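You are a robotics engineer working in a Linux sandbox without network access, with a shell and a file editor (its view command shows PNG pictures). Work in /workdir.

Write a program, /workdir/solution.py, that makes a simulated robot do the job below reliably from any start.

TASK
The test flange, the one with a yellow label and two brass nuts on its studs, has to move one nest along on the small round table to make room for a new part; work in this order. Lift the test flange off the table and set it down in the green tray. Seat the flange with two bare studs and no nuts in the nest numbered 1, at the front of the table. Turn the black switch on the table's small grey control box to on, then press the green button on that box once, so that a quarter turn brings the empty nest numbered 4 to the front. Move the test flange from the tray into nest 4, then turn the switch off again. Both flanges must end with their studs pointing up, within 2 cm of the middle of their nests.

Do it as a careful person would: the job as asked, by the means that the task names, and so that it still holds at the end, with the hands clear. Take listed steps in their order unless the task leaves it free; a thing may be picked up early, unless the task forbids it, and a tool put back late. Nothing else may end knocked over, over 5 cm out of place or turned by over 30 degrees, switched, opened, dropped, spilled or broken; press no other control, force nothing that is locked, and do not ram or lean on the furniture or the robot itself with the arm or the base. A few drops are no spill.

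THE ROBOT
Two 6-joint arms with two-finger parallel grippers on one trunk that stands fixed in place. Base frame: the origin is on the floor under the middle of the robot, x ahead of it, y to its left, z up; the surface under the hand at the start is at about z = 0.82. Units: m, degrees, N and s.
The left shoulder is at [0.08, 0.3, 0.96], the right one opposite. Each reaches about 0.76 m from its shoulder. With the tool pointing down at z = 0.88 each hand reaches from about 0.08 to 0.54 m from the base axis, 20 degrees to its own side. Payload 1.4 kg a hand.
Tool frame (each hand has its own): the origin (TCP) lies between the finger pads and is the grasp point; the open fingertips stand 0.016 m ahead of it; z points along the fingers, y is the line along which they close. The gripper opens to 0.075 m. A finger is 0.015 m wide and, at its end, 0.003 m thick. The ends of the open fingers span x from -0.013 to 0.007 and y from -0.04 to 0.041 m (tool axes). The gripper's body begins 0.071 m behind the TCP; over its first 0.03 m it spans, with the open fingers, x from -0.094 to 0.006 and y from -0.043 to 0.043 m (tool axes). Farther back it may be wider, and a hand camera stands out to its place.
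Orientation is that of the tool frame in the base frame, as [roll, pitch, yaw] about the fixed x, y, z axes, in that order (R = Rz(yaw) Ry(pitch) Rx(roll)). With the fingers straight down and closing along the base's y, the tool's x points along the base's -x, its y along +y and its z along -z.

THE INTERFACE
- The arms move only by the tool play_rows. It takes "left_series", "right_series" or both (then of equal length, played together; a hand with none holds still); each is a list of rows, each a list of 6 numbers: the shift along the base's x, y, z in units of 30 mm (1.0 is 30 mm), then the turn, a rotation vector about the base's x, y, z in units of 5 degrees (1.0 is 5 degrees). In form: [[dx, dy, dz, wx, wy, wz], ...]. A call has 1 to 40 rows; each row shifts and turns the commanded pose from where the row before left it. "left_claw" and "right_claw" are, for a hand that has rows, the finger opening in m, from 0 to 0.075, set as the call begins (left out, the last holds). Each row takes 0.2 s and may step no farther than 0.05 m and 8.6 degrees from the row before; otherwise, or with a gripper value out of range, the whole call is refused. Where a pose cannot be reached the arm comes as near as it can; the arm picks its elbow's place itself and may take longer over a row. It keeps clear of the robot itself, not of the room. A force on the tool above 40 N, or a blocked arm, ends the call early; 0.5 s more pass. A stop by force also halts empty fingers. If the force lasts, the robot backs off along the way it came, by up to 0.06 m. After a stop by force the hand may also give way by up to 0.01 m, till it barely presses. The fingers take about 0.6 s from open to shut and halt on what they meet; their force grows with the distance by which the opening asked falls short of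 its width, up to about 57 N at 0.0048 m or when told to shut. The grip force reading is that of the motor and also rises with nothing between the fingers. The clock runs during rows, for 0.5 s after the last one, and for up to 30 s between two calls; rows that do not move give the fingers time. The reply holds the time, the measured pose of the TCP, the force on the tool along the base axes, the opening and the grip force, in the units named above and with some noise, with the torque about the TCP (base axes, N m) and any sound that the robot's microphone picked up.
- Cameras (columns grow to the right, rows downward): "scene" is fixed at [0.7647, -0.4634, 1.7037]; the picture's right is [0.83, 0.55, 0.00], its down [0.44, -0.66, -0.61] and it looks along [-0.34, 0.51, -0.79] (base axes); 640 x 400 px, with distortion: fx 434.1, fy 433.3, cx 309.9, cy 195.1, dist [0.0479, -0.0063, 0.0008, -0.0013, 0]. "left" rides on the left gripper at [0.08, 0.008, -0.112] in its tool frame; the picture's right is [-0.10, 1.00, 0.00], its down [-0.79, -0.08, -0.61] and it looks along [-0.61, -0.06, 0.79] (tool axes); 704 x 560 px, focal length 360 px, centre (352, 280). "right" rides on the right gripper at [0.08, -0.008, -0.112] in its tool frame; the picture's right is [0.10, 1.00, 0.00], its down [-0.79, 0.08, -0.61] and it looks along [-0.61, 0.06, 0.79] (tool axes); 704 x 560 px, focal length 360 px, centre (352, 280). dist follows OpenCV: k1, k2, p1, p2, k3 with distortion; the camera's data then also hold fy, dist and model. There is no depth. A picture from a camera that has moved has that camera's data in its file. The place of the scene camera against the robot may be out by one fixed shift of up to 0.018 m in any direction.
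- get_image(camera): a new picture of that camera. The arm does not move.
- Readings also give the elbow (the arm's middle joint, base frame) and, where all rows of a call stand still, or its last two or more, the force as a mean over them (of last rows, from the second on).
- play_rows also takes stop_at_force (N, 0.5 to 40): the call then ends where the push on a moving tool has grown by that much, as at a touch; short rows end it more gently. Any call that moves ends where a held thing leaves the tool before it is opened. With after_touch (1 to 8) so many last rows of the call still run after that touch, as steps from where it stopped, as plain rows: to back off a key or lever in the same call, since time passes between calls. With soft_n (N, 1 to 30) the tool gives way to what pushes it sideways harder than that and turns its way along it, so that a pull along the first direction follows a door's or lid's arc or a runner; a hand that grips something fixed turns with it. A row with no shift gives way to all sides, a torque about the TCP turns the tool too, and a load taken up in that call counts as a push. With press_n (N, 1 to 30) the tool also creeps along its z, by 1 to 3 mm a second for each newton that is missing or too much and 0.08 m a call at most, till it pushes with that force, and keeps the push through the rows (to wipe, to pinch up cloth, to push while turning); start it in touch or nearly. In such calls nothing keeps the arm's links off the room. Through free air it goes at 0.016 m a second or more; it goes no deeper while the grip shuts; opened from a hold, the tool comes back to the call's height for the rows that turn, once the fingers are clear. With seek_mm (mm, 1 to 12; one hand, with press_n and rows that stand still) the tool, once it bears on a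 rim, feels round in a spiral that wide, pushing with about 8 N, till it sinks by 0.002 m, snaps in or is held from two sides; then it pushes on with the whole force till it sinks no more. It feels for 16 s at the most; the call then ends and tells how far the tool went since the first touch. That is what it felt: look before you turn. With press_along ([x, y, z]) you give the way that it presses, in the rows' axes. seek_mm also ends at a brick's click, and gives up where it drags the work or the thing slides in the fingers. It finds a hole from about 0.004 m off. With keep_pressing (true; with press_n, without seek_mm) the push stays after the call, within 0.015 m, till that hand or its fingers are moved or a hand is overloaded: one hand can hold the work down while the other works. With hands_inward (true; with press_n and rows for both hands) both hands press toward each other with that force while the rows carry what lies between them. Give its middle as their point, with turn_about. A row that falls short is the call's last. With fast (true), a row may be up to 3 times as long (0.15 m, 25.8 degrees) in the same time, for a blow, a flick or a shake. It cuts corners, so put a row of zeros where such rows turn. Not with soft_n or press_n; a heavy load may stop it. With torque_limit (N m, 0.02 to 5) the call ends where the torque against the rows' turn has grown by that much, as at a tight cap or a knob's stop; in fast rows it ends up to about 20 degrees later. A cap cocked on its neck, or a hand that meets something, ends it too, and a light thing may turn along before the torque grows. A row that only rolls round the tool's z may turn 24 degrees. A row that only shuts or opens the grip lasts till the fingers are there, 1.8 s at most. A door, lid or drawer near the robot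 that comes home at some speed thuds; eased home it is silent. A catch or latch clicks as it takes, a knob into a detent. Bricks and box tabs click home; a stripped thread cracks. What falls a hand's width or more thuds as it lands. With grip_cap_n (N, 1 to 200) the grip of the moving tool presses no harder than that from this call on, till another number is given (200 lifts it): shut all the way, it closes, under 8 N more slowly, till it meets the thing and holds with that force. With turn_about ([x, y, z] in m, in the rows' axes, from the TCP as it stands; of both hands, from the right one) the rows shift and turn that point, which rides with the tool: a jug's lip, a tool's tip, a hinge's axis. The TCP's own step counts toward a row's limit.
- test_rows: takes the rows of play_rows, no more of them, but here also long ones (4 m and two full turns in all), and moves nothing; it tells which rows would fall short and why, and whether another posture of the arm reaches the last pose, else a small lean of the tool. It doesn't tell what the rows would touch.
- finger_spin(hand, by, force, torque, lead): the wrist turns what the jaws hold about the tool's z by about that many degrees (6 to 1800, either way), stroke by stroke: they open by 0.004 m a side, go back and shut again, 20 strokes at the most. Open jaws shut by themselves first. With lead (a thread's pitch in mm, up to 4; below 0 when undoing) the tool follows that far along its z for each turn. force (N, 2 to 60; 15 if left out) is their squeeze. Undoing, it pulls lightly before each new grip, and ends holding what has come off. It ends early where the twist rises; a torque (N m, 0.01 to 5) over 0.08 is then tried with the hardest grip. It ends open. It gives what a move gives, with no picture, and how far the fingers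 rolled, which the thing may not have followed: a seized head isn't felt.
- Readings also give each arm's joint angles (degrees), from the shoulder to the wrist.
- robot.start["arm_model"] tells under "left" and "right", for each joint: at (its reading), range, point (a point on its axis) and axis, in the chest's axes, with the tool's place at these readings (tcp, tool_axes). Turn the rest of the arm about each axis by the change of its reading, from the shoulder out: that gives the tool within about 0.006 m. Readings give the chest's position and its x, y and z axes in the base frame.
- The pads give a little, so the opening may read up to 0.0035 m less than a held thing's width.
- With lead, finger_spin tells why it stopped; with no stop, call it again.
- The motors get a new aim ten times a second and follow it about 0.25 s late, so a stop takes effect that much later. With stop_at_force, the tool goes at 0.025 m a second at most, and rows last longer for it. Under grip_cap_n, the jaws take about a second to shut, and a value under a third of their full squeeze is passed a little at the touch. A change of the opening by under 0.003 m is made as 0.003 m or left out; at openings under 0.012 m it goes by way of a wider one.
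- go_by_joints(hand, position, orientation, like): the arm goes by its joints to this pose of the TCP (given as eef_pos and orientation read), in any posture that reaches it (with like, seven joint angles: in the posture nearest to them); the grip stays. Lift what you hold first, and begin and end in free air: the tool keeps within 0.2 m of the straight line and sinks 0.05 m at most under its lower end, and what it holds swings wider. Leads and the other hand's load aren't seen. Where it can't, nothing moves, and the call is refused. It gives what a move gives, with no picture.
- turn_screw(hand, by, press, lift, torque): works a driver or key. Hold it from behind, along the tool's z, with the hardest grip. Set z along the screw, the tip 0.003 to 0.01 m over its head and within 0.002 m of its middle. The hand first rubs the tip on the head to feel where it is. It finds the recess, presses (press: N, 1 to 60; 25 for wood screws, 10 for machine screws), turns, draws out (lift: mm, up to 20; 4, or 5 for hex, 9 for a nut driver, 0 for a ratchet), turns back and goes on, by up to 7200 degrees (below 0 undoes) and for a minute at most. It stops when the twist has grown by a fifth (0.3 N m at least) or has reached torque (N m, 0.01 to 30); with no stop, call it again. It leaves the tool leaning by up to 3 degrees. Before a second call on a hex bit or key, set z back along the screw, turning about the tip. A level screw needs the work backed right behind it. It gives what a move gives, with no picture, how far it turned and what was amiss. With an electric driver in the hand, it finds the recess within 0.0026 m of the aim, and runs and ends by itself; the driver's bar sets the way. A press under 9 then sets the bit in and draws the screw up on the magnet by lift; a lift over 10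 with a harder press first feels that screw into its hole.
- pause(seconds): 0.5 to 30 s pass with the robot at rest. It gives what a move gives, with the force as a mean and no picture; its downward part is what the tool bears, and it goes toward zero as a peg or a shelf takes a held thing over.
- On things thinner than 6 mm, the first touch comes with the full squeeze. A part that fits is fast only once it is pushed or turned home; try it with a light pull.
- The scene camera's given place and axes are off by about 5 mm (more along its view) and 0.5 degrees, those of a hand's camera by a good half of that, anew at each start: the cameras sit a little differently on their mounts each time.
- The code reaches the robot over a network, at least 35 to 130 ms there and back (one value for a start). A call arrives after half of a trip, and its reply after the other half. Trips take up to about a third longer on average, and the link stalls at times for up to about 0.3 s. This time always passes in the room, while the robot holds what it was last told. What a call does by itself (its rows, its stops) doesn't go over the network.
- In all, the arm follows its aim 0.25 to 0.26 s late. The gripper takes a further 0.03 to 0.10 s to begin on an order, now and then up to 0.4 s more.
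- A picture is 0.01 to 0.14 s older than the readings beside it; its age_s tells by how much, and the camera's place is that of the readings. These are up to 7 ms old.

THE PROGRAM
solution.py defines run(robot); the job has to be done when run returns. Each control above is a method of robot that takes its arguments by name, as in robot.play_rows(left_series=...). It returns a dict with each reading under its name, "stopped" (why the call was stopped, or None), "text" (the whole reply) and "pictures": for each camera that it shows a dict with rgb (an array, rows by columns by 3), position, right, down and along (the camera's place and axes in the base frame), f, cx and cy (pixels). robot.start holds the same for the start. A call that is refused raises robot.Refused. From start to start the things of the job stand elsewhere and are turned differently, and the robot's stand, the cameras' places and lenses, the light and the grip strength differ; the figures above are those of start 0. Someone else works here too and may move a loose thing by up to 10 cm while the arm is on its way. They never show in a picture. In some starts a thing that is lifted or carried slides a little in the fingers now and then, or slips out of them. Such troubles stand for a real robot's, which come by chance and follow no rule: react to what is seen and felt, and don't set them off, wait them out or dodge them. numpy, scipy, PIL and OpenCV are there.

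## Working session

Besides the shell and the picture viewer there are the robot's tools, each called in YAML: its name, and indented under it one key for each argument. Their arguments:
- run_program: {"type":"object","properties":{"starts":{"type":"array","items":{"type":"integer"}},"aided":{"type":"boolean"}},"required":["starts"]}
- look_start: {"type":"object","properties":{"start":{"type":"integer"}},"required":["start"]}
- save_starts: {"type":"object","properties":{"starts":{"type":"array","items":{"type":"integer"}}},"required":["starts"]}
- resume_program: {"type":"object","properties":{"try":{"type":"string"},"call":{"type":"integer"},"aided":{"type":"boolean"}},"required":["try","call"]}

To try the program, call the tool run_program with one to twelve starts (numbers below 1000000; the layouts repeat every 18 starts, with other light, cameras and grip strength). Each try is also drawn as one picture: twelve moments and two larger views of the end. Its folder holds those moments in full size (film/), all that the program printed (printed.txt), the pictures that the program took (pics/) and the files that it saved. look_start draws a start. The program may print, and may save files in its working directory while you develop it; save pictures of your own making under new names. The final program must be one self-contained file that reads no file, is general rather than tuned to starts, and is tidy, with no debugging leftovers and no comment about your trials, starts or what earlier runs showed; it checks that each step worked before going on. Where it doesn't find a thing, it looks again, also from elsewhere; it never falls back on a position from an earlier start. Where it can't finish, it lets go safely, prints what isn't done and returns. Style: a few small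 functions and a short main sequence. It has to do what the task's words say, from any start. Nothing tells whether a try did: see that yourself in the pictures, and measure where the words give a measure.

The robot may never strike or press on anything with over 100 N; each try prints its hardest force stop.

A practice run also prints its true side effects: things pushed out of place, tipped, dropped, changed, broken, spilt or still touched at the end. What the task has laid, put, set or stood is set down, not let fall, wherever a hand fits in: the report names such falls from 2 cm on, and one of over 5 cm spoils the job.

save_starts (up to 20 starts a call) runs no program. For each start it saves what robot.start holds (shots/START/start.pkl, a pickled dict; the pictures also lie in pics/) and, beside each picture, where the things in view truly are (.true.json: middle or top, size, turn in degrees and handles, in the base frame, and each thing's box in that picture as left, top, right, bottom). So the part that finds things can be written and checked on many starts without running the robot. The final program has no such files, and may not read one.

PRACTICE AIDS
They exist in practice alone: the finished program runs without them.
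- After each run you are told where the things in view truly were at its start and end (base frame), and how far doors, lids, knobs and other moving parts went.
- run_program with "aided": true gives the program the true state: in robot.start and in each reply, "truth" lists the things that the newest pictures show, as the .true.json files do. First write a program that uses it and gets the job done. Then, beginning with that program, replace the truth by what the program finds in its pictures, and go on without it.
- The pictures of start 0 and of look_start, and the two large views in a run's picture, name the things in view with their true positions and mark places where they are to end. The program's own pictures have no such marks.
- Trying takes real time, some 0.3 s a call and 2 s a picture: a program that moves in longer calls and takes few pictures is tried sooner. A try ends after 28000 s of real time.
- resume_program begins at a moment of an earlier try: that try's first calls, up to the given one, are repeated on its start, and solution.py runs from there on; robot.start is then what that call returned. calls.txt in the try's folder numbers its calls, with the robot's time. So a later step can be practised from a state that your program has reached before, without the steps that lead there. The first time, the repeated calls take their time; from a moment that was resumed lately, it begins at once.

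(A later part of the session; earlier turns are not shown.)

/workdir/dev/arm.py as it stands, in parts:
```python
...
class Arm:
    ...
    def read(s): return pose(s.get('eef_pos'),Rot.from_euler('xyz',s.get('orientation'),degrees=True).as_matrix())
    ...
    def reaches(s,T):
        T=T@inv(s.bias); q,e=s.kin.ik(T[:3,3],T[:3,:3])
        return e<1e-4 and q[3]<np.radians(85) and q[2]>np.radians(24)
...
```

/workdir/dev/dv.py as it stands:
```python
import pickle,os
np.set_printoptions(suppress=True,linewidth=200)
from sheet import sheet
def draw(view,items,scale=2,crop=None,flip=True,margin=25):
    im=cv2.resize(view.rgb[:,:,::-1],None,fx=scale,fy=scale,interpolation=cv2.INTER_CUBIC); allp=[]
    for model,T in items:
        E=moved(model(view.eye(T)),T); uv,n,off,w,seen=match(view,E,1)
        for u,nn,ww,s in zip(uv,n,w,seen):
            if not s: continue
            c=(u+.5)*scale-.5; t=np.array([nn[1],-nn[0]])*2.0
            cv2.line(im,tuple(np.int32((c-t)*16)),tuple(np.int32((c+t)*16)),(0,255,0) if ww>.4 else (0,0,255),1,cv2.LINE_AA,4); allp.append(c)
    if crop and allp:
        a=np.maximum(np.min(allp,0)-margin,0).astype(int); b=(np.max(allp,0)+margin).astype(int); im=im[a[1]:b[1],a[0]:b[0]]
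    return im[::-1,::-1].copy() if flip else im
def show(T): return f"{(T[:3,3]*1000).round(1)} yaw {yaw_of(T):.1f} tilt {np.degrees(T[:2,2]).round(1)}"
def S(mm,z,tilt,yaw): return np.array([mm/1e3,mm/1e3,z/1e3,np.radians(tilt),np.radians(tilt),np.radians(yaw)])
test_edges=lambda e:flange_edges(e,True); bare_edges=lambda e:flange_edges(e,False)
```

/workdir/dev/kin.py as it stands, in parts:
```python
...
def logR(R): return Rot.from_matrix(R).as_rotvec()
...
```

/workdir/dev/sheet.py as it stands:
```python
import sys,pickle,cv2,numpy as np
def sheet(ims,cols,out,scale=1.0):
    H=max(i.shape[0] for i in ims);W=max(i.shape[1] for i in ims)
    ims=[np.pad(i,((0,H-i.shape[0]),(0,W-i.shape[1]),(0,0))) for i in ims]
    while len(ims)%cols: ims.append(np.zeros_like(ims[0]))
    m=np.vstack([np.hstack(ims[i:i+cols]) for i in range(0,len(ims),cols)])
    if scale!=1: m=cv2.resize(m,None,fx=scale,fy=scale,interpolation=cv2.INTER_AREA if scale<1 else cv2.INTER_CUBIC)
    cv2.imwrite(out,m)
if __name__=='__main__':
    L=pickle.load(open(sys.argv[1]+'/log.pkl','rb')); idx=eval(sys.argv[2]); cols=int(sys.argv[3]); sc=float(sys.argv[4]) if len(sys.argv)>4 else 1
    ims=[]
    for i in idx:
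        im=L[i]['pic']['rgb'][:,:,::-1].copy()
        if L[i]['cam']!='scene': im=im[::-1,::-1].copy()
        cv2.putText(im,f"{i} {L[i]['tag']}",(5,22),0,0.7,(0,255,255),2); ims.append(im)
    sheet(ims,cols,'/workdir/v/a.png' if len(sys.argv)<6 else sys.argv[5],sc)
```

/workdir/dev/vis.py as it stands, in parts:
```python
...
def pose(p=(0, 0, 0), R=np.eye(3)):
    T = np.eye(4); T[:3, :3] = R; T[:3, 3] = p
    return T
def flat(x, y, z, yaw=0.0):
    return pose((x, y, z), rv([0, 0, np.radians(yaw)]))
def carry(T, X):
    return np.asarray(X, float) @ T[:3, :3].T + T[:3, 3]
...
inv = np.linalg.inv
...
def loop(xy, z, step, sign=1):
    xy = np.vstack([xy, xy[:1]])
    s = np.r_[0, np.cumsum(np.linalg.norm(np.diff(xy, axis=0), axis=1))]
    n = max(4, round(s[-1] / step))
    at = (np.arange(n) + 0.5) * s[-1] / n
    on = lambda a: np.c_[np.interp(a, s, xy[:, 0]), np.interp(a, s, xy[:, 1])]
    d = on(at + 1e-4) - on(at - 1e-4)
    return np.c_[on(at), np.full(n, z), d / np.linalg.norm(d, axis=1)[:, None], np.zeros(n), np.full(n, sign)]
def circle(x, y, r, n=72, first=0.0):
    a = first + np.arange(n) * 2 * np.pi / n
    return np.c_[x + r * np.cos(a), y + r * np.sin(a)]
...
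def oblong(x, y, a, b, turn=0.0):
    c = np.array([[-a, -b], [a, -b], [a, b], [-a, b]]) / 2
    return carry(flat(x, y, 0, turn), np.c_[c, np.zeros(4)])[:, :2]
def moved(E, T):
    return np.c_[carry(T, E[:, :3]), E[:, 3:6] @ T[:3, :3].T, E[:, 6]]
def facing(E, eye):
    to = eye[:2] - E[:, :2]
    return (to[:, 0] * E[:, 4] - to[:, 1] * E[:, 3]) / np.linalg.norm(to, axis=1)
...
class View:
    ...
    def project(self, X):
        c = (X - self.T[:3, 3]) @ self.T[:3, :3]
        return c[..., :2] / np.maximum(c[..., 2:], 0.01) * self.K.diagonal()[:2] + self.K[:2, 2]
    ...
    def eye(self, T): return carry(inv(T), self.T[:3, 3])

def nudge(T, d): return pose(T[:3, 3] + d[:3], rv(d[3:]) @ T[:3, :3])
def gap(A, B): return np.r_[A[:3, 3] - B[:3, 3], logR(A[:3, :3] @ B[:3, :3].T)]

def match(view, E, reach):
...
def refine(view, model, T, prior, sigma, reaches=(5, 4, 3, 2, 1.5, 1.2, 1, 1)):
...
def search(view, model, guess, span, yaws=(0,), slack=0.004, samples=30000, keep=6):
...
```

View /workdir/v/a.png

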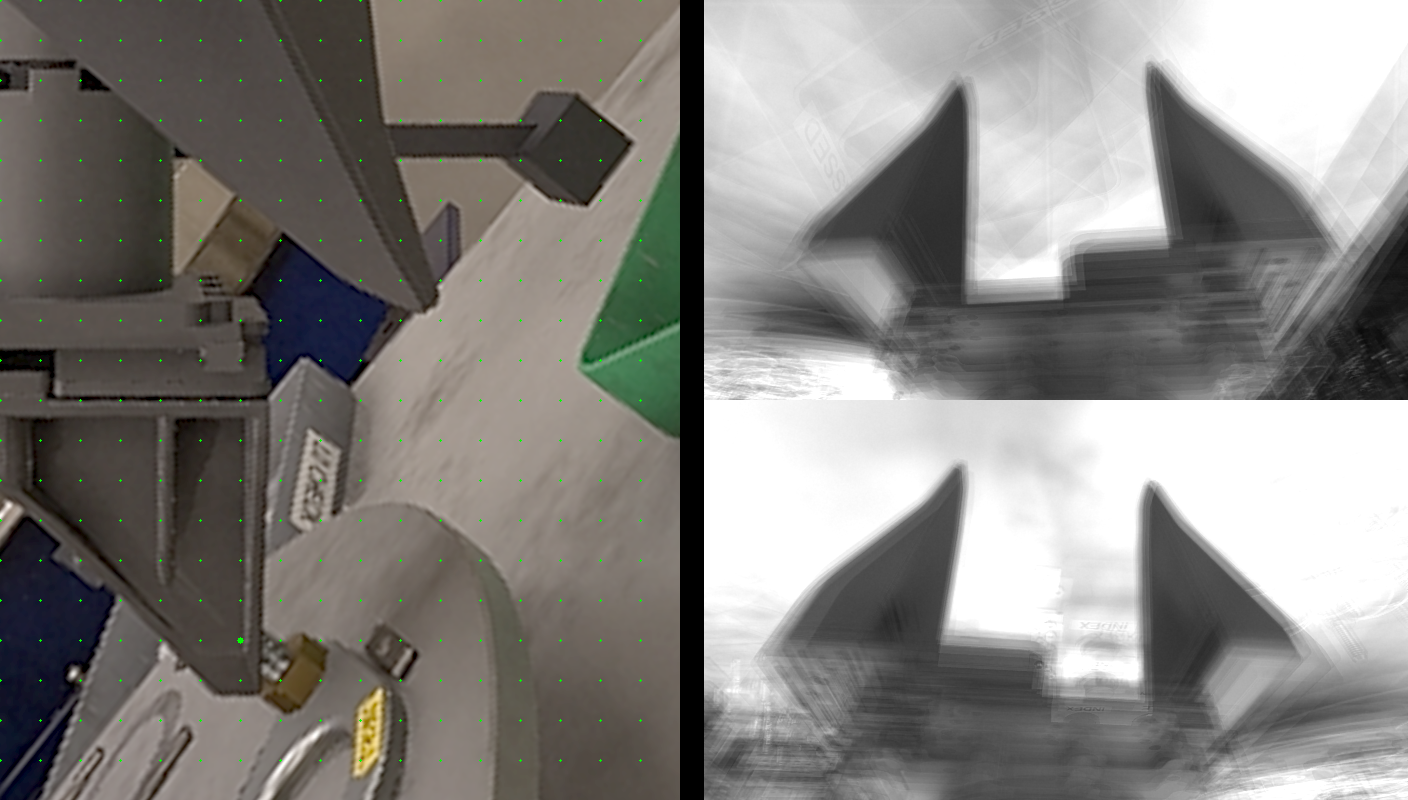

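```bash
cd /workdir/dev; cat > t6.py <<'EOF'
for f in ('kin.py','vis.py','dv.py'): exec(open(f).read())
def rd(st,h): return pose(st[h+'_eef_pos'],Rot.from_euler('xyz',st[h+'_orientation'],degrees=True).as_matrix())
L=pickle.load(open('../runs/004_start1/log.pkl','rb'))
for l in L: 
    M=inv(rd(l['state'],l['cam']))@View(l['pic']).T; print(l['cam'],(M[:3,3]*1000).round(1),np.degrees(logR(M[:3,:3])).round(1))
def fingers(P,half=0.0375):
    # P: inner y0,y1 ; outer ys at zs
    E=[]
    for k in (1,-1):
        A=np.array([[-0.006,k*(half+P[0]),0.016],[-0.035,k*(half+P[1]),-0.014]])
        zs=[0.016,0.006,-0.004,-0.014,-0.024,-0.034]
        B=np.array([[0.006,k*(half+y),z] for y,z in zip(P[2:8],zs)])
        for a,b,n,sg in [(A[0],A[1],12,k)]+[(B[i],B[i+1],3,-k) for i in range(5)]:
            d=(b-a)/np.linalg.norm(b-a)
            for t in (np.arange(n)+.5)/n: E.append(np.r_[a+t*(b-a),d,sg])
    return np.array(E)
views=[]
for h in ('left','right'):
    for i in range(18):
        s=pickle.load(open(f'../shots/{i}/start.pkl','rb')); v=View(s['pictures'][h]); v.T=inv(rd(s,h))@v.T; views.append(v)
P=np.array([0,0,0.003,0.006,0.011,0.018,0.025,0.032])
sig=np.array([.003,.003,.003,.005,.005,.005])
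for it in range(6):
    Js=[];rs=[];Ts=[];qs=[]
    for v in views:
        m=lambda e:fingers(P)
        T,q,s,sd=refine(v,m,np.eye(4),np.eye(4),sig,(8,8,6,4,3,2,2)); Ts.append(T); qs.append(q)
    mean=np.mean([gap(T,np.eye(4)) for T in Ts],0)
    for v,T in zip(views,Ts):
        E=moved(fingers(P),T); uv,n,off,w,seen=match(v,E,3)
        J=np.stack([((v.project(moved(fingers(P+1e-5*e),T)[:,:3])-uv)*n).sum(1)/1e-5 for e in np.eye(8)],1)
        Js.append(J*w[:,None]); rs.append(off*w)
    P=P+np.linalg.solve(np.vstack(Js).T@np.vstack(Js)+1e3*np.eye(8),np.vstack(Js).T@np.concatenate(rs))
    print((P*1000).round(1),(mean*1000).round(1),(np.std([gap(T,np.eye(4)) for T in Ts],0)*1000).round(1),np.round([np.min(qs),np.mean(qs)],2))
for h in (0,18): print(np.mean([gap(T,np.eye(4)) for T in Ts[h:h+18]],0)*1000)
sheet([draw(views[i],[(lambda e:fingers(P),Ts[i])],2,True,False) for i in (8,20)],1,'../v/a.png')
EOF
python3 t6.py
```

```text
left [  79.7    8.8 -112. ] [-28.5 -31.4  91.8]
right [  80.2   -6.9 -113.2] [-30.6 -27.9  81.1]
right [  79.1   -6.6 -112.2] [-30.4 -27.8  81.1]
right [  79.    -6.6 -112.5] [-30.4 -27.8  81.1]
left [  79.3    9.1 -111.6] [-28.6 -31.7  91.8]
left [  79.7    8.7 -111.8] [-28.4 -31.4  91.8]
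right [  79.3   -6.7 -112.6] [-30.6 -27.7  81.1]
left [  79.6    9.  -111.9] [-28.4 -31.5  91.8]
right [  79.4   -6.5 -112.5] [-30.6 -27.6  81.1]
left [  79.9    8.9 -111.8] [-28.5 -31.5  91.8]
right [  79.5   -6.5 -112.4] [-30.6 -27.6  81.1]
left [  79.7    9.  -112.2] [-28.4 -31.4  91.8]
right [  79.5   -6.4 -112.3] [-30.6 -27.6  81.1]
[-0.4  1.   3.6  5.1 10.5 17.7 24.7 31.9] [-0.6  0.2 -3.2 -0.  -0.2  0. ] [1.6 1.7 2.1 0.3 0.2 0.3] [0.24 0.41]
[-0.4  1.2  3.5  5.1  8.5 17.5 24.  31.5] [-0.4  0.2 -3.5 -0.1 -0.2  0. ] [1.8 1.8 2.4 0.2 0.2 0.2] [0.22 0.51]
[-0.3  1.4  3.5  5.3  6.9 17.4 23.6 31.8] [-0.2  0.2 -3.9 -0.1 -0.1  0.1] [2.1 1.7 2.3 0.3 0.2 0.2] [0.34 0.57]
[-0.2  1.4  3.4  5.3  6.9 16.1 23.5 31.1] [-0.1  0.2 -3.5 -0.1 -0.2  0.1] [2.2 1.7 2.5 0.3 0.2 0.3] [0.38 0.62]
[-0.1  1.5  3.4  5.2  6.9 14.5 23.4 31. ] [-0.2  0.2 -3.1 -0.1 -0.1  0. ] [2.2 1.7 2.5 0.3 0.2 0.2] [0.39 0.62]
[-0.1  1.6  3.4  5.2  6.8 11.8 23.9 31. ] [-0.2  0.2 -2.8 -0.1 -0.1  0. ] [2.2 1.7 2.5 0.3 0.2 0.2] [0.39 0.63]
[ 0.02442988  0.58880182 -2.96467659 -0.06677825 -0.12327892  0.05444906]
[-0.45176911 -0.15459591 -2.705889   -0.11374778 -0.07131301  0.02430201]
```

View /workdir/v/a.png

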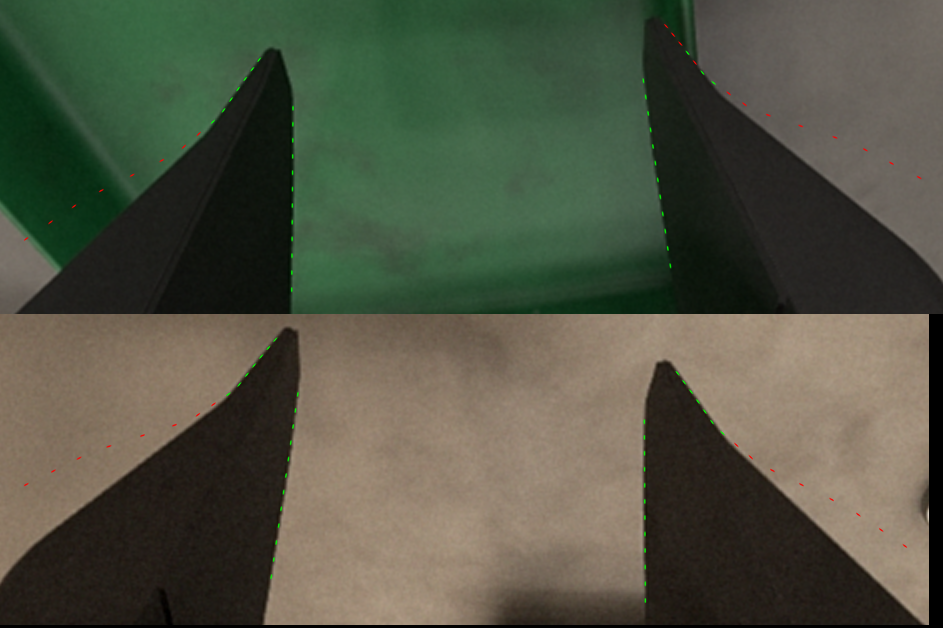

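```bash
cd /workdir/dev; cat > t6.py <<'EOF'
for f in ('kin.py','vis.py','dv.py'): exec(open(f).read())
def rd(st,h): return pose(st[h+'_eef_pos'],Rot.from_euler('xyz',st[h+'_orientation'],degrees=True).as_matrix())
def fingers(P,half=0.0375):
    pts=np.array([[-0.035,P[0],-0.014],[-0.006+P[6],P[1],0.016],[0.006,P[2],0.016],[0.006,P[3],0.016],[0.006,P[4],-0.004],[0.006,P[5],-0.03]])
    E=[]
    for k in (1,-1):
        Q=(pts+[0,half,0])*[1,k,1]
        for a,b,n in zip(Q,Q[1:],(10,4,2,7,8)):
            d=(b-a)/np.linalg.norm(b-a)
            for t in (np.arange(n)+.5)/n: E.append(np.r_[a+t*(b-a),d,-k])
    return np.array(E)
views=[]
for h in ('left','right'):
    for i in range(18):
        s=pickle.load(open(f'../shots/{i}/start.pkl','rb')); v=View(s['pictures'][h]); v.T=inv(rd(s,h))@v.T; views.append(v)
P=np.array([0.001,0,0,0.002,0.006,0.017,0])
sig=np.array([.003,.003,.003,.005,.005,.005])
Ts=[np.eye(4)]*36
for it in range(8):
    Js=[];rs=[];qs=[]
    for j,v in enumerate(views):
        m=lambda e:fingers(P)
        T,q,s,sd=refine(v,m,np.eye(4),np.eye(4),sig,(8,8,6,4,3,2,1.5,1.5)); Ts[j]=T; qs.append(q)
    mean=np.mean([gap(T,np.eye(4)) for T in Ts],0)
    for v,T in zip(views,Ts):
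        T=nudge(T,-0.5*mean)
        E=moved(fingers(P),T); uv,n,off,w,seen=match(v,E,3)
        J=np.stack([((v.project(moved(fingers(P+1e-5*e),T)[:,:3])-uv)*n).sum(1)/1e-5 for e in np.eye(7)],1)
        Js.append(J*w[:,None]); rs.append(off*w)
    P=P+np.linalg.solve(np.vstack(Js).T@np.vstack(Js)+1e6*np.eye(7),np.vstack(Js).T@np.concatenate(rs))
    print((P*1000).round(1),(mean*1000).round(1),(np.std([gap(T,np.eye(4)) for T in Ts],0)*1000).round(1),np.round([np.min(qs),np.mean(qs)],2))
for h in (0,18): print(np.mean([gap(T,np.eye(4)) for T in Ts[h:h+18]],0)*1000)
print(np.round(qs,2)); print(sd*1000)
sheet([draw(views[i],[(lambda e:fingers(P),Ts[i])],2,True,False) for i in (np.argmin(qs),20)],1,'../v/a.png')
EOF
python3 t6.py
```

```text
[ 1.6  0.2  0.2  2.6  5.9 15.8  0.1] [ 0.8  0.3 -2.5 -0.1  0.4  0.2] [2.2 1.8 2.6 1.  0.7 0.8] [0.4  0.68]
[ 1.8  0.3  0.4  3.   6.  15.2 -0. ] [ 0.4  0.3 -1.7 -0.2  1.8  0.3] [2.4 1.8 2.7 1.3 0.7 1.1] [0.41 0.83]
[ 1.9  0.4  0.5  3.1  6.  15.  -0.2] [ 0.3  0.3 -1.3 -0.5  0.1  0.5] [2.5 1.8 3.1 1.3 0.4 1.1] [0.69 0.86]
[ 1.9  0.5  0.6  3.1  6.  15.  -0.2] [ 0.1  0.3 -0.8 -0.4 -0.4  0.4] [2.5 1.8 3.1 1.2 0.4 1.1] [0.69 0.86]
[ 1.9  0.6  0.6  3.1  6.  15.  -0.3] [ 0.1  0.3 -0.6 -0.4 -0.5  0.4] [2.5 1.8 3.1 1.2 0.4 1. ] [0.68 0.85]
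[ 2.   0.6  0.6  3.1  6.  15.  -0.3] [ 0.   0.3 -0.5 -0.4 -0.4  0.3] [2.5 1.8 3.1 1.2 0.3 1. ] [0.68 0.85]
[ 2.   0.6  0.6  3.1  6.  15.  -0.4] [ 0.   0.3 -0.5 -0.4 -0.4  0.3] [2.5 1.8 3.1 1.2 0.4 1. ] [0.68 0.85]
[ 2.   0.6  0.6  3.1  6.  15.  -0.4] [ 0.   0.3 -0.5 -0.4 -0.4  0.3] [2.5 1.8 3.1 1.2 0.4 1. ] [0.68 0.85]
[-0.03969819  0.5385435  -0.07369476 -0.12904625 -0.41337604  0.47545336]
[ 0.04192213  0.15097661 -0.83236868 -0.64958287 -0.44345056  0.16449139]
[0.71 0.73 0.76 0.91 0.68 0.9  0.85 0.89 0.79 0.87 0.85 0.68 0.85 0.83 0.88 0.88 0.83 0.69 0.88 0.9  0.9  0.89 0.91 0.88 0.89 0.9  0.89 0.89 0.91 0.9  0.88 0.9  0.89 0.9  0.9  0.9 ]
[0.22199477 0.15230764 0.51977042 3.80515959 4.57375928 4.23628545]
```

View /workdir/v/a.png

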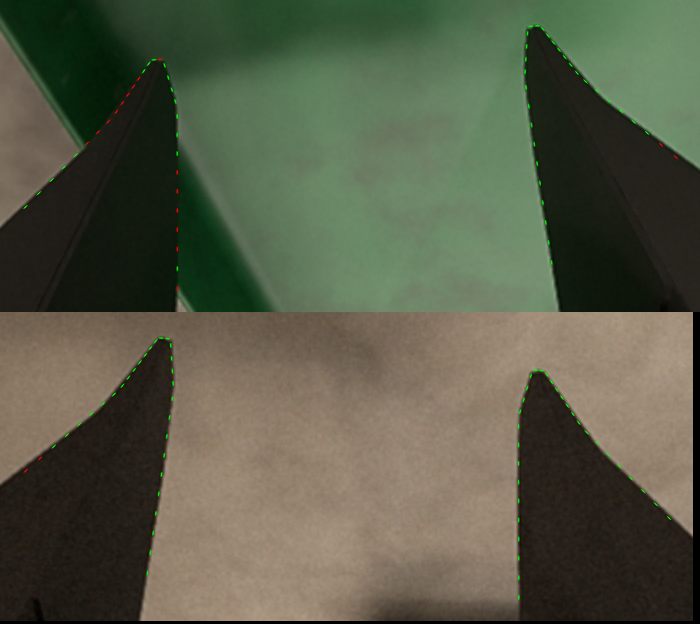

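```bash
cd /workdir/dev; cat > tune.py <<'EOF'
def tune(items,model,P,psig,iters=6,reaches=(3,3,2,1.5,1.5,1.2,1,1),quiet=False):
    """items: [view,T,prior,sigma]; model(P,eye)"""
    P=np.array(P,float); P0=P.copy(); n=len(P); psig=np.broadcast_to(psig,(n,))
    for it in range(iters):
        H=np.diag(psig**-2.0); b=(P0-P)/psig**2; qs=[]; reach=reaches[min(it,len(reaches)-1)]
        for I in items:
            v,T,T0,sig=I[:4]; ex=I[4:]
            T,q,s,_=refine(v,lambda e:model(P,e,*ex),T,T0,sig,(reach,)*3); I[1]=T; qs.append(q)
            eye=v.eye(T); E0=model(P,eye,*ex); E=moved(E0,T); uv,nn,off,w,seen=match(v,E,reach)
            G=np.stack([((v.project(E[:,:3]+1e-5*e)-uv)*nn).sum(1)/1e-5 for e in np.eye(3)],1); Jt=np.c_[G,np.cross(E[:,:3]-T[:3,3],G)]
            cols=[]
            for e in np.eye(n):
                E1=model(P+1e-7*e,eye,*ex)
                cols.append(((v.project(moved(E1,T)[:,:3])-uv)*nn).sum(1)/1e-7 if E1.shape==E0.shape else np.zeros(len(E0)))
            Jp=np.clip(np.stack(cols,1),-2e4,2e4); W=w*seen/(1+(off/(.6*reach))**2)/2
            A=Jt.T@(Jt*W[:,None])+np.diag(sig**-2.); B=Jt.T@(Jp*W[:,None]); rt=Jt.T@(W*off)-gap(T,T0)/sig**2
            H+=Jp.T@(Jp*W[:,None])-B.T@np.linalg.solve(A,B); b+=Jp.T@(W*off)-B.T@np.linalg.solve(A,rt)
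        P=P+np.linalg.solve(H,b)
        if not quiet or it==iters-1: print((P*1000).round(1).tolist(),np.round([np.min(qs),np.mean(qs)],2))
    return P
EOF
cat > t7.py <<'EOF'
for f in ('kin.py','vis.py','dv.py','tune.py'): exec(open(f).read())
L=pickle.load(open('../runs/003_start1/log.pkl','rb'))
def drum(x,y,r,z0,z1,eye,step=0.004):
    top,foot=loop(circle(x,y,r),z1,step),loop(circle(x,y,r),z0,step)
    return np.vstack([top[facing(top,eye)<0],foot[facing(foot,eye)>0]])
def blade(P,eye,a):
    T=flat(0,0,0,a); e=carry(inv(T),eye); o=oblong(0,0,P[14],P[15])
    top=loop(o,P[16],0.004); parts=[top[facing(top,e)<0]]
    v=-e[:2]/np.linalg.norm(e[:2]); side=o@[v[1],-v[0]]
    for k,c in ((1,o[side.argmax()]),(-1,o[side.argmin()])):
        parts.append([[c[0],c[1],z,0,0,k,1] for z in (0.014,0.017,0.02)])
    return moved(np.vstack(parts),T)
def box(P,eye):
    base=drum(0,0,P[11],P[12],P[13],eye); base=base[facing(base,eye)>0]
    return np.vstack([loop(oblong(P[0],P[1],P[2],P[3]),0,0.005),loop(oblong(P[4],0,P[5],P[6]),0,0.006,-1),loop(oblong(P[7],-0.061,P[5],P[6]),0,0.006,-1),
       drum(0,-0.061,P[8],P[9],P[10],eye),base,blade(P,eye,45)])
P=np.array([51,-25,20,88,-27,10,46,-25,11,2,10,13.5,2,7,29,7,24])/1e3
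B=flat(0.631,-0.198,0.86); items=[]
for i in (0,1,4,5,6):
    v=View(L[i]['pic']); f=search(v,lambda e:box(P,e),B,S(40,30,4,5),slack=0.003); print(i,show(f[0][0]),np.round([x[1] for x in f],2)); items.append([v,f[0][0],f[0][0],S(10,10,3,3)])
P=tune(items,box,P,0.003,iters=8,quiet=True)
for I in items: print(show(I[1]))
ims=[draw(I[0],[(lambda e:box(P,e),I[1])],3,True) for I in items[3:]]
sheet(ims,2,'../v/a.png')
EOF
python3 t7.py
```

```text
0 [ 626.7 -203.2  857.1] yaw 0.3 tilt [1.3 1.3] [0.62 0.62 0.61 0.61 0.61 0.61]
1 [ 630.5 -202.1  857.7] yaw 1.2 tilt [0.8 0.3] [0.6  0.6  0.6  0.6  0.59 0.59]
4 [ 636.4 -202.4  856.9] yaw 0.6 tilt [-0.8  0.1] [0.4 0.4 0.4 0.4 0.4 0.4]
5 [ 632.8 -202.3  862.1] yaw -2.5 tilt [-0.9  2. ] [0.67 0.67 0.66 0.66 0.61 0.59]
6 [ 639.  -194.8  857.9] yaw 0.6 tilt [-1.   0.3] [0.55 0.55 0.55 0.53 0.53 0.53]
[53.3, -27.2, 19.6, 88.8, -26.5, 10.4, 46.1, -22.3, 10.8, 1.6, 8.3, 13.3, 2.1, 7.0, 29.6, 7.4, 22.6] [0.41 0.69]
[ 626.8 -204.   855.9] yaw -0.3 tilt [2.1 1.9]
[ 628.8 -199.4  858.7] yaw 0.2 tilt [1.8 0.5]
[ 636.2 -202.7  856.6] yaw 0.1 tilt [0.2 1.1]
[ 631.9 -202.1  862.2] yaw -0.7 tilt [0.4 0.4]
[ 634.4 -198.8  860.8] yaw -1.0 tilt [0.4 0.5]
```

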